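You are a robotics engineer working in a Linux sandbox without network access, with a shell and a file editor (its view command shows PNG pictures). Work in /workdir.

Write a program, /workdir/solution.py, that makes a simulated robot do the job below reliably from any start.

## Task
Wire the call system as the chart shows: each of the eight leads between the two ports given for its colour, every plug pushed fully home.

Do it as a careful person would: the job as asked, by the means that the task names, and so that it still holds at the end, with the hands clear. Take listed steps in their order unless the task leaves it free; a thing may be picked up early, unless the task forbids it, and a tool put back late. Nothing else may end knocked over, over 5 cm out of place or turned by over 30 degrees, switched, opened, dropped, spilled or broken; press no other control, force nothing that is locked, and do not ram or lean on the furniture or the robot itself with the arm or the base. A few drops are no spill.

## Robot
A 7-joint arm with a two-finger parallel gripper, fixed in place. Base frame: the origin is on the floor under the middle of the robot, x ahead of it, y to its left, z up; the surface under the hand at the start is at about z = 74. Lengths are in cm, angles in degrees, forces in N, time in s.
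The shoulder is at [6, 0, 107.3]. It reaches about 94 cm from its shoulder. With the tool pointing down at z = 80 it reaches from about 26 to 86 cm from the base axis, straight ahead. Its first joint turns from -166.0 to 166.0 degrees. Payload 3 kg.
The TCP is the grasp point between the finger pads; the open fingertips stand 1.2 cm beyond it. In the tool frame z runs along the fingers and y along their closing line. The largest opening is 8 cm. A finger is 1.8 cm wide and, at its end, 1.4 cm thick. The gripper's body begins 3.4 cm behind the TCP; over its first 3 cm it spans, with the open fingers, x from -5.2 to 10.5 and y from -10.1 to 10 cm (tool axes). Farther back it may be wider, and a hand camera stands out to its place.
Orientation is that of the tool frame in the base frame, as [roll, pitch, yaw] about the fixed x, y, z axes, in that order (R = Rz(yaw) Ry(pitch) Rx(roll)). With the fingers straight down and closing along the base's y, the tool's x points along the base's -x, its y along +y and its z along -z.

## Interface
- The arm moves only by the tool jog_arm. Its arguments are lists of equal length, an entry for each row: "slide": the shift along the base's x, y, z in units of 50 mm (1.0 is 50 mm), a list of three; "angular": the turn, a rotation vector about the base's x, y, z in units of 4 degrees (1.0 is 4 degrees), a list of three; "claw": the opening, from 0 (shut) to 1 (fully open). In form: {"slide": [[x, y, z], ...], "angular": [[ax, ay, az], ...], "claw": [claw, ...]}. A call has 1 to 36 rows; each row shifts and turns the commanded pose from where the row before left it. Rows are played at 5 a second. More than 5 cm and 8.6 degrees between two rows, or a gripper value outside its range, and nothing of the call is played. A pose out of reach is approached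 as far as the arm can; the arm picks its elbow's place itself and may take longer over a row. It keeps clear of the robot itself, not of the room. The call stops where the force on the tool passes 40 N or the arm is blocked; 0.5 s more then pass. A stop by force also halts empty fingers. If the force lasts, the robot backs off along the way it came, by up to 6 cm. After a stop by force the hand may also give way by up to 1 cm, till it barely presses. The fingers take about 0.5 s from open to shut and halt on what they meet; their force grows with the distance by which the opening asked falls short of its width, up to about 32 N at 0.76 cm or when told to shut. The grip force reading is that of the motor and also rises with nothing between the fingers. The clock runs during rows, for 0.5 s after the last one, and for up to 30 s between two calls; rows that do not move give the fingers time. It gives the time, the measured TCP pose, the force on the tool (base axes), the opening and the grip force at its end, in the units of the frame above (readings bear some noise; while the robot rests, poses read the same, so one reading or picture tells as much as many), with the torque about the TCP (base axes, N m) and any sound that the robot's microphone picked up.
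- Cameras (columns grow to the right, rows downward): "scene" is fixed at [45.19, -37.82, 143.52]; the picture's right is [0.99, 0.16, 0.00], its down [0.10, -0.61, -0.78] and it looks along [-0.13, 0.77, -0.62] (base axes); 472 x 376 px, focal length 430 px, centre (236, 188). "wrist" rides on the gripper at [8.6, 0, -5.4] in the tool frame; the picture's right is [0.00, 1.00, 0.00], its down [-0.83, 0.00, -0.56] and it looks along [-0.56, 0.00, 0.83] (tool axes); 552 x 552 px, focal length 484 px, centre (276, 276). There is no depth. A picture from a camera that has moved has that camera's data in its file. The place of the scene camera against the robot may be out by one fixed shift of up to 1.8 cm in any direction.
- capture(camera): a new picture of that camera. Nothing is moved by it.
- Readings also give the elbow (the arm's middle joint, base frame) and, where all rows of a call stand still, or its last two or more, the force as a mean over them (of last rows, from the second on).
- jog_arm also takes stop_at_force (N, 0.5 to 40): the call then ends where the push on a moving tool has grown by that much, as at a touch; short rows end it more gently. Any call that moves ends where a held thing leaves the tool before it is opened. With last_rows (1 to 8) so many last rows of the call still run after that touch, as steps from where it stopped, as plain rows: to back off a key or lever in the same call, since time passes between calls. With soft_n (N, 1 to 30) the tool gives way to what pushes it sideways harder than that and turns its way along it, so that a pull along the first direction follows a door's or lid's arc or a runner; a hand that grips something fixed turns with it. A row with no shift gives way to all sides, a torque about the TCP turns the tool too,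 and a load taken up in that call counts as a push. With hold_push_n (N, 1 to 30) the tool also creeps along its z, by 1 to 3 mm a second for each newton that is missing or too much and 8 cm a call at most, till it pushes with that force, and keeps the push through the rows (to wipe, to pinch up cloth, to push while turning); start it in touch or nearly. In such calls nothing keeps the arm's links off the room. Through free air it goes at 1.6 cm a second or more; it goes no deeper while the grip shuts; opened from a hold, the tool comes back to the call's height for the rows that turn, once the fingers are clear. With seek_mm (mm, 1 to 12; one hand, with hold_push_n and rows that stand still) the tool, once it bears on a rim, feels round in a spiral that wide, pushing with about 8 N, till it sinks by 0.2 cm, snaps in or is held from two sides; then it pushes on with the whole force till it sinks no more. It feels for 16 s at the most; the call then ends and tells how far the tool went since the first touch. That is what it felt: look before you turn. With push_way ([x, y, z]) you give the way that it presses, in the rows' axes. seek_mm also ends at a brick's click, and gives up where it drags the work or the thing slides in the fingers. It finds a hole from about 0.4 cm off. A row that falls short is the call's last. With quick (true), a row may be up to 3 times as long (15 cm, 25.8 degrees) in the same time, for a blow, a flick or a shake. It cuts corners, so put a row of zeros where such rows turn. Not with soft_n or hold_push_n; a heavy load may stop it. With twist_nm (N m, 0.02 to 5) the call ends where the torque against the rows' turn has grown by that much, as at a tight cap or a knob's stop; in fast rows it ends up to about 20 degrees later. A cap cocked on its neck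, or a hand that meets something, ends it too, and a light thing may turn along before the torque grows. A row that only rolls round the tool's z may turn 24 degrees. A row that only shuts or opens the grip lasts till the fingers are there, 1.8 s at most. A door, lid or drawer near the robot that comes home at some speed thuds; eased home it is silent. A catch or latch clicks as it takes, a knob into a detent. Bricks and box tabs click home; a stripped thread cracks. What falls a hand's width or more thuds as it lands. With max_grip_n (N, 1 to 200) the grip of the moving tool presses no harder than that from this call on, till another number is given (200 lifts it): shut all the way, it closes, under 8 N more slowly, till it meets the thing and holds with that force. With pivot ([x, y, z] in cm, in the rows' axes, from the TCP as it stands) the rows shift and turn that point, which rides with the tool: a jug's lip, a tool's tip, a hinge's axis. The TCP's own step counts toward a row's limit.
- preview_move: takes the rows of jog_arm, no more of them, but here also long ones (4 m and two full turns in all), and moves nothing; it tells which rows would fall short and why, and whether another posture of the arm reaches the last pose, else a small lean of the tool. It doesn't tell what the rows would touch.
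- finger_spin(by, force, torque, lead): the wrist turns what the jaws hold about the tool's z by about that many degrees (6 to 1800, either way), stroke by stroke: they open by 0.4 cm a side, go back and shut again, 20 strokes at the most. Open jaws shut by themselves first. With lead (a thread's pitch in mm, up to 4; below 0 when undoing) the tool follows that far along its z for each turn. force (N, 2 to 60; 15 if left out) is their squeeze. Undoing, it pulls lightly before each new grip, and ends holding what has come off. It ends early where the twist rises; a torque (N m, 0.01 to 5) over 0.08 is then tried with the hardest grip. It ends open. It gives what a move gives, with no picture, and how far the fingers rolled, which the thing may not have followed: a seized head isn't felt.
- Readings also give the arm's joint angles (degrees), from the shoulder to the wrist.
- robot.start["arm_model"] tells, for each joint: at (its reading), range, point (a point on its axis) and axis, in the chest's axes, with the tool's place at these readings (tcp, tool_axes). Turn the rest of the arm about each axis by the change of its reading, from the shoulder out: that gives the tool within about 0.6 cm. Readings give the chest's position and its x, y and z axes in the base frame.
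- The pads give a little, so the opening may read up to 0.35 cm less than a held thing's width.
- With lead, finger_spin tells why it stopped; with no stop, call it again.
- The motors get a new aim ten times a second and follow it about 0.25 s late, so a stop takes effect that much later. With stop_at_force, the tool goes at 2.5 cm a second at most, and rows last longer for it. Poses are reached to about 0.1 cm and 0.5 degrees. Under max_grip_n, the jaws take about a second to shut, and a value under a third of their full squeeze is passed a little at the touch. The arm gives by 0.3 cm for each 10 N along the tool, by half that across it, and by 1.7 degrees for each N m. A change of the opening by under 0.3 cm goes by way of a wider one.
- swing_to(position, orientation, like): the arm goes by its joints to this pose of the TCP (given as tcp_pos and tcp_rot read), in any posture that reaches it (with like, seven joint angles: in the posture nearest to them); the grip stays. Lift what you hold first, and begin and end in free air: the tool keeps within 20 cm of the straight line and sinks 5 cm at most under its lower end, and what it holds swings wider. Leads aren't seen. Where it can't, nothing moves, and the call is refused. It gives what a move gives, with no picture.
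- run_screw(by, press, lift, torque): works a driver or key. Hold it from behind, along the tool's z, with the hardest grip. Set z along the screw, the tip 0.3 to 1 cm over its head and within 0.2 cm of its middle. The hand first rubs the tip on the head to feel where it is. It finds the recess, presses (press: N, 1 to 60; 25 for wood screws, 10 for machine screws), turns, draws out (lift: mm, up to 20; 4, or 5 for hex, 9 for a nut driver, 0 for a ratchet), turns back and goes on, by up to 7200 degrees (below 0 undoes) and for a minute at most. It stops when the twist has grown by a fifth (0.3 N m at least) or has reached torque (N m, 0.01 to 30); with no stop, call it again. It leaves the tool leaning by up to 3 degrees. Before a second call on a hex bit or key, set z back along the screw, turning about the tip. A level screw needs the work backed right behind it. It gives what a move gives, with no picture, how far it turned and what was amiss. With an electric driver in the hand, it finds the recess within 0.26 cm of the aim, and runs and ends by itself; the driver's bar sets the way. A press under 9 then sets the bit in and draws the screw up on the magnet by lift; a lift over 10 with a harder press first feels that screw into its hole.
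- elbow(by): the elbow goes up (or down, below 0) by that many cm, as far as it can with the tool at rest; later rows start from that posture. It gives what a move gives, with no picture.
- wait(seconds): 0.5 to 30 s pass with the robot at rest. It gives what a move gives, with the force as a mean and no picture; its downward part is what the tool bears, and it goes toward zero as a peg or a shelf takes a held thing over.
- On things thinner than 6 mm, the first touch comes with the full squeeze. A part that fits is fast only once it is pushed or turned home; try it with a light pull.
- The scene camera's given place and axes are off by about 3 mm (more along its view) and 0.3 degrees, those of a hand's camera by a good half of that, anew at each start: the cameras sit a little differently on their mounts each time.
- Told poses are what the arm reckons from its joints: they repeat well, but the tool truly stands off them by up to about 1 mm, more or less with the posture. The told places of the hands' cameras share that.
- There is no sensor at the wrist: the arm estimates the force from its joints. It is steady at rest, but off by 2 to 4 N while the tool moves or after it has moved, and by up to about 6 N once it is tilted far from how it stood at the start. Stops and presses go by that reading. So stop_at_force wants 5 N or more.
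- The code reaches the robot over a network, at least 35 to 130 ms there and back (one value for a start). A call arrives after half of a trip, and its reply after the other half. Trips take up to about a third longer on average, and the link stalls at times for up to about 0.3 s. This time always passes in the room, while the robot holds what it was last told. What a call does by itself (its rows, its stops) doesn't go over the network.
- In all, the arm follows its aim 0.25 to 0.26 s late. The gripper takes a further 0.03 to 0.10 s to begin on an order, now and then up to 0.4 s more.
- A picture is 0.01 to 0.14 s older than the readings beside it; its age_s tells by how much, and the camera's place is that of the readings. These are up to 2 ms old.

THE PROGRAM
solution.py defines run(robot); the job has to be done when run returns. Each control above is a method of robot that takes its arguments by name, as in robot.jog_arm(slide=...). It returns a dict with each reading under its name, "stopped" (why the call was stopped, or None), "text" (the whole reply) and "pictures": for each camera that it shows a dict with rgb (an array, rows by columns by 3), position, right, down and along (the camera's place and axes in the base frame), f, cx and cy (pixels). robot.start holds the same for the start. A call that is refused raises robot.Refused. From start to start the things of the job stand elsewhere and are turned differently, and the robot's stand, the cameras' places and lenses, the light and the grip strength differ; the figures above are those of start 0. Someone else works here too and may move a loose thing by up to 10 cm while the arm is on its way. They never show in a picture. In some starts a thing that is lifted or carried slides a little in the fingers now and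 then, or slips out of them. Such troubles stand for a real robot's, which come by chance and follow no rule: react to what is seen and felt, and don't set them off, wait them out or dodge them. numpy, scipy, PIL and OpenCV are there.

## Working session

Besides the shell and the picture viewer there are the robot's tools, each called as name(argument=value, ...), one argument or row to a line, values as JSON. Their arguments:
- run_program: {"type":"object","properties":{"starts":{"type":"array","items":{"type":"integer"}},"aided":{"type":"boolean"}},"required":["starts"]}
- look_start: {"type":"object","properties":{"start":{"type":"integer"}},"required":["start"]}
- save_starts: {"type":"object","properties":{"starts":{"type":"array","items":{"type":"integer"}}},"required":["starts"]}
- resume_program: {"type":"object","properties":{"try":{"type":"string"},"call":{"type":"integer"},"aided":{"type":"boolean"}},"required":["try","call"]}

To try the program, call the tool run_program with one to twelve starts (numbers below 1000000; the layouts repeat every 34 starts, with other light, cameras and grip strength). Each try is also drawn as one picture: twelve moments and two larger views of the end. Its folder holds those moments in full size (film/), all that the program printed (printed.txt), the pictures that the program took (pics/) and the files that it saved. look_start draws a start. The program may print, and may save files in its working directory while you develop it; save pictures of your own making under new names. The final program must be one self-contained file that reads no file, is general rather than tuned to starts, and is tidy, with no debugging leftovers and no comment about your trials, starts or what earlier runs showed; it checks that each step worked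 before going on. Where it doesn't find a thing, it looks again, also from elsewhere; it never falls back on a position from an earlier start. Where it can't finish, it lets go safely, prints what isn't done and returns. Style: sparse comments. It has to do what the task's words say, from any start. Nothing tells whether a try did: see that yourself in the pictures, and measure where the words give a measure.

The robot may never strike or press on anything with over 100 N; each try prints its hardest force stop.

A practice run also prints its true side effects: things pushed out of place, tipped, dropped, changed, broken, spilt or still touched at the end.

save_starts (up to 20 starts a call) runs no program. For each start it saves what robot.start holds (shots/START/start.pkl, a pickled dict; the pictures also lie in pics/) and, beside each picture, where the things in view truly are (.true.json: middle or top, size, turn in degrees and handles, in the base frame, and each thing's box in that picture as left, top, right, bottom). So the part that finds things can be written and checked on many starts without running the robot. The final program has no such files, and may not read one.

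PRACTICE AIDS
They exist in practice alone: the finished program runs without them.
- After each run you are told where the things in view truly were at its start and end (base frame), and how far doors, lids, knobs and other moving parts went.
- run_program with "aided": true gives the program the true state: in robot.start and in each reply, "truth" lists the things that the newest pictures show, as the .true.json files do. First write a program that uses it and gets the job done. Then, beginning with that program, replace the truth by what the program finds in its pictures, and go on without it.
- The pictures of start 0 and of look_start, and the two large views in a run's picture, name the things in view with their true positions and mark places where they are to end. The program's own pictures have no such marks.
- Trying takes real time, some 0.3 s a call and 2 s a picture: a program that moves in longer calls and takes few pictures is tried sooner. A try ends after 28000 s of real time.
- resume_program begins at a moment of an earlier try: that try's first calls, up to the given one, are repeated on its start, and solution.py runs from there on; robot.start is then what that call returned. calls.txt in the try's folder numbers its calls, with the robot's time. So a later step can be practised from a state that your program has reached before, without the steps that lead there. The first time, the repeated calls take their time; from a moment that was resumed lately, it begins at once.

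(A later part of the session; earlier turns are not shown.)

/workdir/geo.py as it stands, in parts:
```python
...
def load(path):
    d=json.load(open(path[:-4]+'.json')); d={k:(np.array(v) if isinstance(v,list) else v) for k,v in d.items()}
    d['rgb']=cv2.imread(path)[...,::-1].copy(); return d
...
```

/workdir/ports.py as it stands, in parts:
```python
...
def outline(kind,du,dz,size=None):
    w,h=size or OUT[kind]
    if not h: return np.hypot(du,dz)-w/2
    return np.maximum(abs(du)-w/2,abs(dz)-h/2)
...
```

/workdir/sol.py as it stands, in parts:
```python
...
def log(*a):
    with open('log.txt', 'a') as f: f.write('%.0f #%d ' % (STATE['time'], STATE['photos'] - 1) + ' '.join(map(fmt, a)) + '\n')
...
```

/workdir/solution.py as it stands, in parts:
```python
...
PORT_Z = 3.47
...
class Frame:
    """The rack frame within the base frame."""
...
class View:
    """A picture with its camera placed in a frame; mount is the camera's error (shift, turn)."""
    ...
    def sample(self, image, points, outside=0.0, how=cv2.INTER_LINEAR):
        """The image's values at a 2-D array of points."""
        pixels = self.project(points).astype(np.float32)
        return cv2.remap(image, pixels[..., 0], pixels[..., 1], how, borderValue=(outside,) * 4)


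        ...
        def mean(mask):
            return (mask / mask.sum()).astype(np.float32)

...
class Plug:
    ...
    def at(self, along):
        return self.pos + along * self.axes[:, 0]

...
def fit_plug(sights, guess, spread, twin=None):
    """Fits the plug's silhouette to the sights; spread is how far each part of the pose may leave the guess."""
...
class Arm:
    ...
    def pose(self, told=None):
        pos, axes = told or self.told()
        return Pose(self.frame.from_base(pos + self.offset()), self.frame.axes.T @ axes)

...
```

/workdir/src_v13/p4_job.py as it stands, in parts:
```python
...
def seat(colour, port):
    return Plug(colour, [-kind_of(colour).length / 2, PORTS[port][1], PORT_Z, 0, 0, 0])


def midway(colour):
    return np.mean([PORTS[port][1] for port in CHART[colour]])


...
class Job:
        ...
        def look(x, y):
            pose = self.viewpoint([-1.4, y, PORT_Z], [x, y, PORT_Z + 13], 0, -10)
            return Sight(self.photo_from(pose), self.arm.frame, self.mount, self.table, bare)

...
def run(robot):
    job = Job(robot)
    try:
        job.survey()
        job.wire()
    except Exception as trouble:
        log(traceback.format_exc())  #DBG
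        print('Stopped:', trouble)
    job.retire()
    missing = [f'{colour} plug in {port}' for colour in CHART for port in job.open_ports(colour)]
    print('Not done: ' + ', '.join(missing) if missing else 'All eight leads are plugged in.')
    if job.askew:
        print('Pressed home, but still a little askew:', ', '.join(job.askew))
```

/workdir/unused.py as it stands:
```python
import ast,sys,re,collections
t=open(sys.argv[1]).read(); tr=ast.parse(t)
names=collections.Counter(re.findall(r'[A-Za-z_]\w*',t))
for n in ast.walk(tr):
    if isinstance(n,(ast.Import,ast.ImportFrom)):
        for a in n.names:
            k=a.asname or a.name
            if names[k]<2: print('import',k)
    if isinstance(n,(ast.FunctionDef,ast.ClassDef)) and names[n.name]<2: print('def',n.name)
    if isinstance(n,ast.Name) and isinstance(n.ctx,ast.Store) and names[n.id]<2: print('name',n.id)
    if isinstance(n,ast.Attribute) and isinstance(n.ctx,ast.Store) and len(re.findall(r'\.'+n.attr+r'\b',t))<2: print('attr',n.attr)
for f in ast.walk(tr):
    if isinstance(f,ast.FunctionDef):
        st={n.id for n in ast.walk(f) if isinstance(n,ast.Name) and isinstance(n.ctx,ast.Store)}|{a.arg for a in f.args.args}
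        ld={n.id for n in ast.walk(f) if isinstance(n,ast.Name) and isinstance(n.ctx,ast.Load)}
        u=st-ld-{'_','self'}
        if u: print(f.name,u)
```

View /workdir/v/a.png

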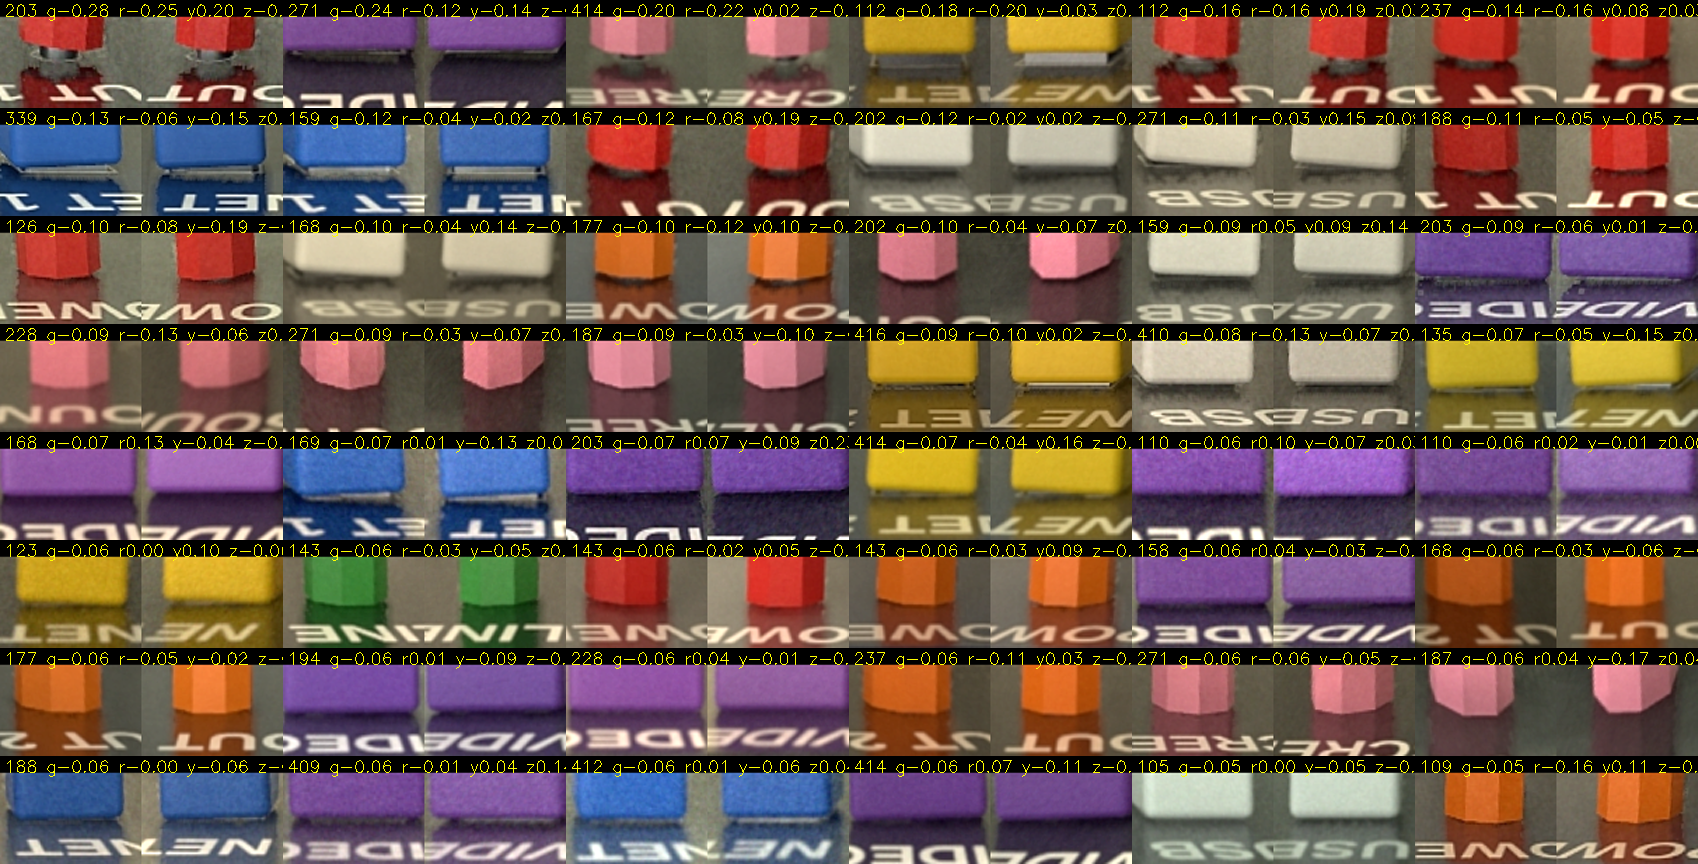

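```bash
cd /workdir; for d in runs/04[2789]_* runs/051_*; do if grep -q "PRESS" $d/log.txt; then echo "== $d"; python3 - $d <<'E'
import sys,re
L=open(sys.argv[1]+'/log.txt').read().splitlines()
ports={l.split('PRESS ')[1] for l in L if 'PRESS ' in l}
show=0
for l in L:
    if 'PRESS ' in l: show=1
    if ' seat ' in l: show=0
    if (show and not any(k in l for k in(' find ',' inspect '))) or any(' seat '+p+' ' in l for p in ports): print('  ',l[:125])
    if ' pressed ' in l or ' inspect ' in l: show=0
E
fi; done 2>&1 | head -150; sed -n 360,388p src/p4_job.py; sed -n 592,630p src/p4_job.py
```

```text
== runs/042_start135
   958 #114 seat sender VIDEO [-0.06 0.39 0.08] [-7.31 1.39] 0.95 
   962 #116 seat sender VIDEO [-0.12 0.37 0.22] [-7.10 -0.13] 0.92 
   972 #121 seat computer VIDEO [-0.05 0.34 -0.05] [-6.66 1.75] 0.89 
   975 #123 seat computer VIDEO [-0.02 0.37 -0.06] [-6.61 2.30] 0.89 
   993 #133 seat power NET [-0.02 0.22 0.11] [-3.15 0.36] 0.88 
   998 #135 seat power NET [-0.04 0.22 0.10] [-3.23 -0.08] 0.87 
   998 #135 PRESS sender VIDEO
   1007 #138 grip 0.00 rel [-0.45 0.00 0.97] skew 0.00 gap 2.96 lean 6 entry [0.00 0.00]
   1016 #138 take 1.92 [0.02 0.03 -0.03] (0.40 0.40 0.60)
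   1020 #138 pressed [-1.74 35.58 4.43] (-7.70 -17.60 7.90) None
   1029 #138 PRESS computer VIDEO
   1036 #141 grip 0.11 rel [-0.45 0.00 0.97] skew 0.00 gap 2.52 lean 6 entry [0.00 0.00]
   1045 #141 take 1.92 [-0.09 -0.03 0.04] (-0.10 0.70 1.30)
   1048 #141 pressed [-1.83 10.13 4.49] (-11.40 -13.10 4.60) None
   1057 #141 PRESS power NET
   1065 #144 grip 0.00 rel [-0.45 0.00 0.97] skew 0.00 gap 2.58 lean 6 entry [0.00 0.00]
   1074 #144 take 1.52 [0.05 -0.01 -0.04] (1.30 -0.70 0.10)
   1078 #144 pressed [-1.75 -39.88 4.40] (-11.90 -10.10 5.70) None
   1092 #146 seat power NET [0.04 -0.02 -0.04] [0.45 1.68] 0.87 
   1108 #156 seat computer VIDEO [0.07 -0.03 0.01] [0.11 1.80] 0.90 
   1116 #161 seat sender VIDEO [0.12 0.04 0.02] [-0.36 2.04] 0.95 
== runs/047_start157
   865 #107 seat sender SOUND [-0.45 -0.01 0.09] [0.25 16.22] 0.72 
   874 #109 seat sender SOUND [-0.28 0.01 -0.14] [-1.67 11.33] 0.80 
   898 #125 PRESS sender SOUND
   905 #126   !reach [-3.55 38.87 9.68]
   907 #126   !reach [-3.69 38.77 20.10]
   907 #126 SWING (51.70 23.20 -2.50 96.00 1.00 60.60 49.00)
   911 #126   !reach [-6.58 42.12 12.93]
   913 #128 grip 0.00 rel [-0.77 0.00 1.16] skew 0.00 gap 2.11 lean 20 entry [0.00 0.00]
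   922 #128 take 1.09 [0.01 0.03 -0.01] (-0.90 0.30 2.20)
   926 #128 pressed [-2.43 40.05 4.64] (-13.90 -6.20 1.80) None
   945 #130 seat sender SOUND [-0.38 0.01 0.08] [-0.08 16.46] 0.73 
   955 #132 seat sender SOUND [-0.29 0.00 -0.08] [-1.68 10.82] 0.80 
   980 #148 PRESS sender SOUND
   987 #149   !reach [-3.37 38.80 9.68]
   989 #149   !reach [-3.49 38.63 20.13]
   989 #149 SWING (52.40 23.30 -3.50 95.80 1.90 60.80 48.40)
   993 #149   !reach [-6.58 42.07 12.88]
   995 #151 grip 0.00 rel [-0.77 0.00 1.16] skew 0.00 gap 2.11 lean 20 entry [0.00 0.00]
   1004 #151 take 1.09 [0.02 0.02 -0.01] (-1.10 0.30 1.30)
   1007 #151 pressed [-2.43 40.04 4.62] (-15.70 -3.80 1.60) None
   1026 #153 seat sender SOUND [-0.41 0.03 0.07] [-0.52 16.90] 0.72 
   1036 #155 seat sender SOUND [-0.20 0.04 -0.16] [-1.93 10.18] 0.80 
== runs/047_start168
   832 #107 seat computer VIDEO [0.17 1.26 -1.12] [-3.50 55.17] 0.69 
   834 #109 seat computer VIDEO [0.26 0.85 0.41] [23.06 -41.98] 0.53 
   849 #119 PRESS computer VIDEO
   857 #122 grip 0.11 rel [-0.45 0.00 0.97] skew 0.00 gap 2.52 lean 6 entry [0.00 0.00]
   866 #122 take 0.00 [0.03 0.05 0.03] (0.40 1.80 1.70)
   971 #144 seat computer VIDEO [3.87 -0.01 0.18] [0.39 -3.78] 0.00 
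   973 #146 seat computer VIDEO [3.84 -0.08 0.29] [2.25 -7.19] 0.00 
   1051 #169 seat computer VIDEO [0.05 -0.04 -0.02] [-0.02 1.01] 0.89 
== runs/048_start203
   1944 #355 seat computer POWER [-0.11 -0.22 -0.10] [2.89 1.52] 0.83 
   1947 #357 seat computer POWER [-0.03 -0.23 -0.03] [2.77 0.99] 0.84 
   1960 #365 PRESS computer POWER
   1966 #368 grip 0.00 rel [-0.46 0.00 1.01] skew 0.00 gap 2.11 lean 6 entry [0.00 0.00]
   1975 #368 take 1.09 [-0.08 -0.03 -0.01] (0.80 0.40 1.60)
   1978 #368 pressed [-1.90 -7.12 4.45] (-11.20 -10.80 5.80) None
   2001 #376 seat computer POWER [0.04 -0.04 -0.16] [0.11 0.97] 0.84 
== runs/048_start237
   1338 #235 seat power OUT 2 [-0.14 0.41 0.08] [-7.19 0.84] 0.83 
   1341 #237 seat power OUT 2 [-0.15 0.40 0.09] [-7.03 0.61] 0.83 
   1341 #237 PRESS power OUT 2
   1347 #240 grip 0.00 rel [-0.46 0.00 1.01] skew 0.00 gap 2.11 lean 6 entry [0.00 0.00]
   1355 #240 take 1.09 [0.02 -0.01 -0.01] (0.00 -0.90 1.00)
   1358 #240 pressed [-1.86 -35.71 4.45] (-13.40 -9.20 8.00) None
   1371 #242 seat power OUT 2 [-0.11 0.03 -0.04] [-1.32 3.76] 0.83 
== runs/049_start175
   1179 #143 seat sender VIDEO [-0.08 -0.41 -0.06] [6.53 1.16] 0.89 
   1182 #145 seat sender VIDEO [-0.05 -0.38 -0.02] [6.55 1.94] 0.89 
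   1190 #150 seat computer VIDEO [-0.03 0.29 -0.05] [-5.47 2.17] 0.89 
   1193 #152 seat computer VIDEO [-0.00 0.29 -0.11] [-5.56 2.74] 0.90 
   1212 #162 PRESS sender VIDEO
   1221 #165 grip 0.00 rel [-0.45 0.00 0.97] skew 0.00 gap 2.96 lean 6 entry [0.00 0.00]
   1230 #165 take 1.93 [0.04 0.00 0.05] (0.40 0.30 2.60)
   1233 #165 pressed [-1.71 35.54 4.49] (-9.10 -13.30 6.80) None
   1243 #165 PRESS computer VIDEO
   1249 #168 grip 0.11 rel [-0.45 0.00 0.97] skew 0.00 gap 2.52 lean 6 entry [0.00 0.00]
   1258 #168 take 1.93 [0.02 0.04 -0.05] (-1.30 -0.20 1.50)
   1261 #168 pressed [-1.75 10.12 4.44] (-9.40 -11.40 4.20) None
   1278 #171 seat sender VIDEO [0.05 0.00 -0.06] [0.03 1.28] 0.89 
   1286 #176 seat computer VIDEO [0.04 0.03 -0.05] [-0.53 1.52] 0.89 
== runs/049_start187
   1094 #140 seat sender VIDEO [-0.22 -0.43 0.05] [7.01 -1.49] 0.93 
   1098 #142 seat sender VIDEO [-0.08 -0.40 -0.04] [6.77 2.04] 0.95 
   1122 #157 PRESS sender VIDEO
   1132 #160 grip 0.00 rel [-0.45 0.00 0.97] skew 0.00 gap 2.96 lean 6 entry [0.00 0.00]
   1142 #160 take 1.91 [0.08 0.04 -0.04] (2.20 -3.00 0.30)
   1145 #160 pressed [-1.65 35.56 4.42] (-6.30 -17.90 6.60) None
   1169 #165 seat sender VIDEO [0.22 0.03 0.03] [-0.25 0.68] 0.93 
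== runs/049_start188
   852 #106 seat computer POWER [-0.11 -0.30 -0.11] [5.61 3.22] 0.82 
   855 #108 seat computer POWER [-0.08 -0.31 -0.06] [5.62 1.90] 0.83 
   865 #114 PRESS computer POWER
   871 #117 grip 0.00 rel [-0.46 0.00 1.01] skew 0.00 gap 2.11 lean 6 entry [0.00 0.00]
   880 #117 take 1.09 [-0.02 0.03 -0.07] (-0.70 0.90 -0.30)
   883 #117 pressed [-1.82 -7.05 4.42] (-12.60 -9.70 5.20) None
   906 #125 seat computer POWER [-0.05 0.00 0.03] [0.21 1.33] 0.82 
== runs/049_start339
   987 #132 seat computer NET [-0.02 -0.28 0.03] [4.25 1.80] 0.85 
   990 #134 seat computer NET [0.01 -0.26 0.05] [4.21 1.94] 0.84 
   1014 #145 PRESS computer NET
   1022 #148 grip 0.00 rel [-0.45 0.00 0.97] skew 0.00 gap 2.58 lean 6 entry [0.00 0.00]
   1031 #148 take 1.50 [-0.00 -0.07 -0.01] (0.10 0.00 0.50)
   1034 #148 pressed [-1.77 -2.86 4.43] (-12.00 -12.50 5.70) None
   1060 #157 seat computer NET [0.05 -0.03 0.08] [0.47 1.71] 0.85 
== runs/051_start407
   1195 #182 seat power OUT 1 [-0.07 0.21 0.05] [-4.14 3.30] 0.82 
   1199 #184 seat power OUT 1 [-0.02 0.23 0.02] [-3.87 1.88] 0.83 
   1201 #185 PRESS power OUT 1
   1206 #188 grip 0.00 rel [-0.46 0.00 1.01] skew 0.00 gap 2.11 lean 6 entry [0.00 0.00]
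   1214 #188 take 1.05 [0.01 -0.01 0.03] (0.00 1.50 1.60)
   1218 #188 pressed [-1.79 -31.51 4.52] (-16.00 -11.00 6.70) None
   1233 #191 seat power OUT 1 [-0.08 -0.04 0.03] [-0.03 2.19] 0.81 
== runs/051_start412
   1149 #148 seat computer POWER [-0.07 -0.27 -0.10] [4.27 2.55] 0.84 
   1152 #150 seat computer POWER [-0.05 -0.27 -0.09] [4.32 2.04] 0.83 
   1161 #156 PRESS computer POWER
   1168 #159 grip 0.00 rel [-0.46 0.00 1.01] skew 0.00 gap 2.11 lean 6 entry [0.00 0.00]
   1176 #159 take 1.10 [0.05 -0.01 0.02] (2.90 -1.10 0.00)
   1179 #159 pressed [-1.74 -7.11 4.50] (-10.20 -13.40 3.90) None
   1201 #167 seat computer POWER [0.02 -0.02 -0.13] [0.11 1.75] 0.83 
== runs/051_start413
   955 #119 seat computer SOUND [0.03 0.08 0.02] [-0.48 1.31] 0.83 
   1289 #190 seat computer SOUND [0.03 0.09 0.01] [-0.87 1.28] 0.84 
   2902 #456 seat computer SOUND [-0.25 -0.00 -0.10] [0.14 -0.10] 0.83 
   2905 #458 seat computer SOUND [-0.24 -0.00 -0.05] [0.37 0.43] 0.83 
   3814 #627 seat computer SOUND [-0.23 0.05 -0.09] [-0.70 0.03] 0.83 
   3816 #629 seat computer SOUND [-0.25 0.07 -0.01] [-0.48 1.87] 0.80 
   3830 #637 PRESS computer SOUND
   3838 #640 grip 0.00 rel [-0.46 0.00 1.01] skew 0.00 gap 2.11 lean 6 entry [0.00 0.00]
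   3846 #640 take 1.05 [0.06 0.05 -0.07] (-0.70 1.80 -0.60)
   3850 #640 pressed [-1.73 1.58 4.44] (-11.90 -10.20 6.00) None
   3879 #650 seat computer SOUND [0.03 0.03 0.08] [-0.24 0.38] 0.81 
== runs/051_start414
   1306 #202 seat computer VIDEO [-0.18 -0.51 -0.12] [8.98 1.78] 0.90 
   1309 #204 seat computer VIDEO [-0.18 -0.48 -0.08] [8.90 3.89] 0.89 
   1321 #212 PRESS computer VIDEO
   1328 #215 grip 0.11 rel [-0.45 0.00 0.97] skew 0.00 gap 2.52 lean 6 entry [0.00 0.00]
   1337 #215 take 1.94 [0.05 0.02 0.00] (-2.90 -0.30 -1.00)
   1340 #215 pressed [-1.72 10.15 4.45] (-13.20 -13.80 7.00) None
   1363 #223 seat computer VIDEO [0.05 -0.00 -0.18] [0.46 3.69] 0.90 
        self.arm.feel(*(self.stand([x, midway(colour) + side * y, z], yaw, lean) for x, y, z in way), force=9)
        log('LIFTED', self.arm.pose().pos)  #DBG
        self.lifted.add(colour)
        self.last_seen[colour] = []

    def take_seated(self, port, off=np.zeros(3)):
        """Grips a plug that is in its port, with its rear end so far off its place. Gives the hold, or None."""
        colour = self.seated.pop(port)
        plug, width = Plug(colour, seat(colour, port).pose + [min(off[0], 0), 0, 0, 0, 0, 0]), kind_of(colour).width
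        hold = self.planner.grip(plug, self.obstacles(self.look_at(plug.pos), plug, plug.pos), self.leans(port))
        log_grip(plug, hold)  #DBG
        held = hold.cost < 2 and self.take(hold._replace(gap=hold.gap + 1.5 * abs(off[1])), width - 0.17, width + 0.1)
        self.seated[port] = colour
        return hold if held else None

    def press_home(self, port, off):
        """Squares up a plug that a tug has left askew in its port, and presses it in again."""
        arm = self.arm
        log('PRESS', port)  #DBG
        self.pressed.append(port)
        if self.take_seated(port, off):
            arm.move(shifted(arm.pose(), -0.7 * off[2] * UP), rest=1)
            arm.jog([np.zeros(6)] * 8, hold_push_n=16, push_way=arm.frame.axes[:, 0].tolist())
            arm.take_stock()
            log('pressed', arm.pose().pos, arm.reply['contact_force'], arm.reply['stopped'])  #DBG
            self.let_go(kind_of(self.seated[port]).width + 1.1)

    def pull_out(self, colour, port):
        """Takes a plug out of its port again and lays it well back. True if that was done."""

    def seatings(self):
        """For each plug that isn't seen to be home: how far its rear end is off its place, or None if it is out."""
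        bare = [box_corners((-3, -0.25), (y - 1.6, y + 1.6), (PORT_Z + 0.5,)) for _, y in PORTS.values()]

        @cache
        def look(x, y):
            pose = self.viewpoint([-1.4, y, PORT_Z], [x, y, PORT_Z + 13], 0, -10)
            return Sight(self.photo_from(pose), self.arm.frame, self.mount, self.table, bare)

        self.straighten()
        faults = {}
        for y, port in self.nearest_first([(PORTS[port][1], port) for port in self.seated]):
            home, mark = seat(self.seated[port], port), y // 5 * 5
            for stands in ([(-3.4, mark), (-3.4, mark + 5)], [(-4.5, y - 3), (-4.5, y + 3)]):
                plug = fit_plug([look(*stand) for stand in stands], home, np.array([1, 0.3, 0.3, 10, 10, 3]))
                off = plug.at(-plug.kind.length / 2) - home.at(-plug.kind.length / 2)
                log('seat', port, off, plug.pose[3:5], plug.quality, truth_near(self, home.colour, home.pos))  #DBG
                if plug.quality > 0.55 and np.linalg.norm(np.minimum(off, [0, 9, 9]) / [0.25, 0.22, 0.34]) < 1:
                    break
            else:
                faults[port] = off if plug.quality > 0.45 and off[0] > -0.8 and np.hypot(*off[1:]) < 1.2 else None
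        return faults

    def check_seats(self):
        """Strikes off the plugs that are out, and presses in those that are askew. True if neither was needed."""
        faults = self.seatings()
        self.askew = [port for port, off in faults.items() if off is not None]
        to_press = [port for port in self.askew if self.pressed.count(port) < 2]
        for port in set(faults) - set(self.askew):
            log('UNSEATED', port)  #DBG
            colour = self.seated.pop(port)
            self.last_seen[colour].append(seat(colour, port))
        for port in to_press:
            self.press_home(port, faults[port])
        return len(faults) == len(self.askew) and not to_press

    def work_on(self, colour):
        for _ in range(8):
```

```bash
cd /workdir; python3 - <<'E'
p='src/p4_job.py'; t=open(p).read()
t=t.replace('''def midway(colour):
''','''def standoff(sights, home):
    """The gap between a plug's body and its unit, from where the colour of its top ends."""
    xs, top = np.arange(-0.8, 0.19, 0.02), PORT_Z + home.kind.height / 2
    strip = np.array([[(x, home.pos[1] + y, top) for y in np.linspace(-0.2, 0.2, 21)] for x in xs])
    ends = []
    for sight in sights:
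        line = sight.sample(sight.rgb, strip).mean(1) + 1
        own = np.median(line[xs < -0.45], 0)
        change = (xs > -0.45) * np.linalg.norm(line - own, axis=1) / np.linalg.norm(own)
        ends.append(xs[np.argmax(change > min(change.max() / 2, 0.25))])
    # The rounded edge of a flat plug makes it look a little shorter than a round one.
    return (-0.03 if home.kind.outline[1] else 0.06) - max(ends)


def midway(colour):
''',1)
old=t[t.index("                plug = fit_plug([look(*stand) for stand in stands]"):t.index("                    break\n            else:\n                faults[port]")]
new='''                sights = [look(*stand) for stand in stands]
                plug = fit_plug(sights, home, np.array([1, 0.3, 0.3, 10, 10, 3]))
                off = plug.at(-plug.kind.length / 2) - home.at(-plug.kind.length / 2)
                log('seat', port, off, plug.pose[3:5], plug.quality, standoff(sights, home))  #DBG
                square = np.linalg.norm(np.minimum(off, [0, 9, 9]) / [0.3, 0.19, 0.34]) < 1
                if plug.quality > 0.55 and square and standoff(sights, home) < 0.085:
'''
t=t.replace(old,new,1)
t=t.replace('"""Squares up a plug that a tug has left askew in its port, and presses it in again."""','"""Squares up a plug that a tug has left askew or proud in its port, and presses it in again."""')
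t=t.replace("and presses in those that are askew. True if neither was needed.","and presses in those not quite home. True if neither was needed.")
t=t.replace("'Pressed home, but still a little askew:'","'Pressed again, but not seen to sit square and flush:'")
open(p,'w').write(t)
E
python3 build.py final; cp solution.py final_v3.py; diff final_v2.py final_v3.py; python3 unused.py; awk 'length>120' solution.py
cat > gap3.py <<'E'
import pickle,json,numpy as np,cv2
from final_v3 import *
S=[s for s in pickle.load(open('strips.pkl','rb')) if len(s['views'])==2]
U=list({(s['run'],s['port']):s for s in S}.values()); rig={}; n=0; G=[]
for s in U:
    if s['run'] not in rig: rig[s['run']]=[e for e in pickle.load(open(s['run']+'/events.pkl','rb')) if e[0]=='rig'][-1][2]
    o,yaw,m,tb=rig[s['run']]; fr=Frame(o[0],o[1],yaw,o[2])
    vs=[View(dict(json.load(open(v[2][:-3]+'json')),rgb=cv2.imread(v[2])[...,::-1].copy()),fr,m) for v in s['views']]
    g=standoff(vs,seat(s['colour'],s['port'])); G.append(g); sq=np.linalg.norm(np.minimum(s['off'],[0,9,9])/[0.3,0.19,0.34])
    if g>0.085 or sq>1: n+=1; print(s['run'][-3:],s['port'],'%.2f %.2f'%(g,sq),s['off'],s['second'])
print(n,len(U),np.percentile(G,[5,25,50,75,95]).round(3))
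E
python3 gap3.py
```

```text
815a816,829
> def standoff(sights, home):
>     """The gap between a plug's body and its unit, from where the colour of its top ends."""
>     xs, top = np.arange(-0.8, 0.19, 0.02), PORT_Z + home.kind.height / 2
>     strip = np.array([[(x, home.pos[1] + y, top) for y in np.linspace(-0.2, 0.2, 21)] for x in xs])
>     ends = []
>     for sight in sights:
>         line = sight.sample(sight.rgb, strip).mean(1) + 1
>         own = np.median(line[xs < -0.45], 0)
>         change = (xs > -0.45) * np.linalg.norm(line - own, axis=1) / np.linalg.norm(own)
>         ends.append(xs[np.argmax(change > min(change.max() / 2, 0.25))])
>     # The rounded edge of a flat plug makes it look a little shorter than a round one.
>     return (-0.03 if home.kind.outline[1] else 0.06) - max(ends)
> 
> 
1157c1171
<         """Squares up a plug that a tug has left askew in its port, and presses it in again."""
---
>         """Squares up a plug that a tug has left askew or proud in its port, and presses it in again."""
1368c1382,1383
<                 plug = fit_plug([look(*stand) for stand in stands], home, np.array([1, 0.3, 0.3, 10, 10, 3]))
---
>                 sights = [look(*stand) for stand in stands]
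>                 plug = fit_plug(sights, home, np.array([1, 0.3, 0.3, 10, 10, 3]))
1370c1385,1386
<                 if plug.quality > 0.55 and np.linalg.norm(np.minimum(off, [0, 9, 9]) / [0.25, 0.22, 0.34]) < 1:
---
>                 square = np.linalg.norm(np.minimum(off, [0, 9, 9]) / [0.3, 0.19, 0.34]) < 1
>                 if plug.quality > 0.55 and square and standoff(sights, home) < 0.085:
1377c1393
<         """Strikes off the plugs that are out, and presses in those that are askew. True if neither was needed."""
---
>         """Strikes off the plugs that are out, and presses in those not quite home. True if neither was needed."""
1426c1442
<         print('Pressed home, but still a little askew:', ', '.join(job.askew))
---
>         print('Pressed again, but not seen to sit square and flush:', ', '.join(job.askew))
110 sound USB 0.05 1.06 [ 0.04 -0.14  0.26] False
112 hub NET 2 0.19 0.71 [-0.2  -0.03  0.06] False
112 power OUT 1 0.16 1.14 [-0.16  0.19  0.03] False
126 computer POWER 0.10 1.14 [-0.08 -0.19 -0.16] False
159 computer USB 0.09 0.63 [0.05 0.09 0.14] False
159 hub NET 1 0.11 0.18 [-0.04 -0.02  0.02] False
167 power OUT 1 0.12 1.06 [-0.08  0.19 -0.08] True
168 sound USB 0.11 0.92 [-0.04  0.14 -0.18] False
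177 hub POWER 0.10 0.85 [-0.12  0.1  -0.18] False
203 computer VIDEO 0.09 0.21 [-0.06  0.01 -0.01] False
203 power OUT 1 0.28 1.35 [-0.25  0.2  -0.06] False
228 sender SOUND 0.10 0.54 [-0.13 -0.06  0.03] False
237 power OUT 1 0.14 0.69 [-0.16  0.08  0.03] False
271 sender SOUND 0.10 0.38 [-0.03 -0.07  0.01] True
271 sound USB 0.11 0.84 [-0.03  0.15  0.09] False
271 sender VIDEO 0.23 0.84 [-0.12 -0.14 -0.02] False
187 sound SCREEN 0.10 0.54 [-0.03 -0.1  -0.01] False
188 power OUT 1 0.12 0.43 [-0.05 -0.05 -0.1 ] False
202 sender SOUND 0.10 0.73 [-0.04 -0.07  0.21] False
202 sound USB 0.11 0.40 [-0.02  0.02 -0.13] False
339 hub NET 1 0.13 0.83 [-0.06 -0.15  0.06] False
408 sound USB 0.01 1.03 [ 0.05 -0.1   0.3 ] False
410 sound USB 0.09 0.80 [-0.13 -0.07  0.19] False
414 sound SCREEN 0.20 0.74 [-0.22  0.02 -0.  ] False
416 hub NET 2 0.09 0.35 [-0.1   0.02 -0.02] False
25 889 [-0.04 -0.02 -0.    0.02  0.05]
Traceback (most recent call last):
  File "/workdir/unused.py", line 2, in <module>
    t=open(sys.argv[1]).read(); tr=ast.parse(t)
           ~~~~~~~~^^^
IndexError: list index out of range
```

```bash
cd /workdir; python3 unused.py solution.py; grep -c "log(\|DBG\|open(" solution.py; cp -r src src_v14; ls runs | grep -c "start6[1-4][0-9]$"
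```

```text
def run
3
0
```

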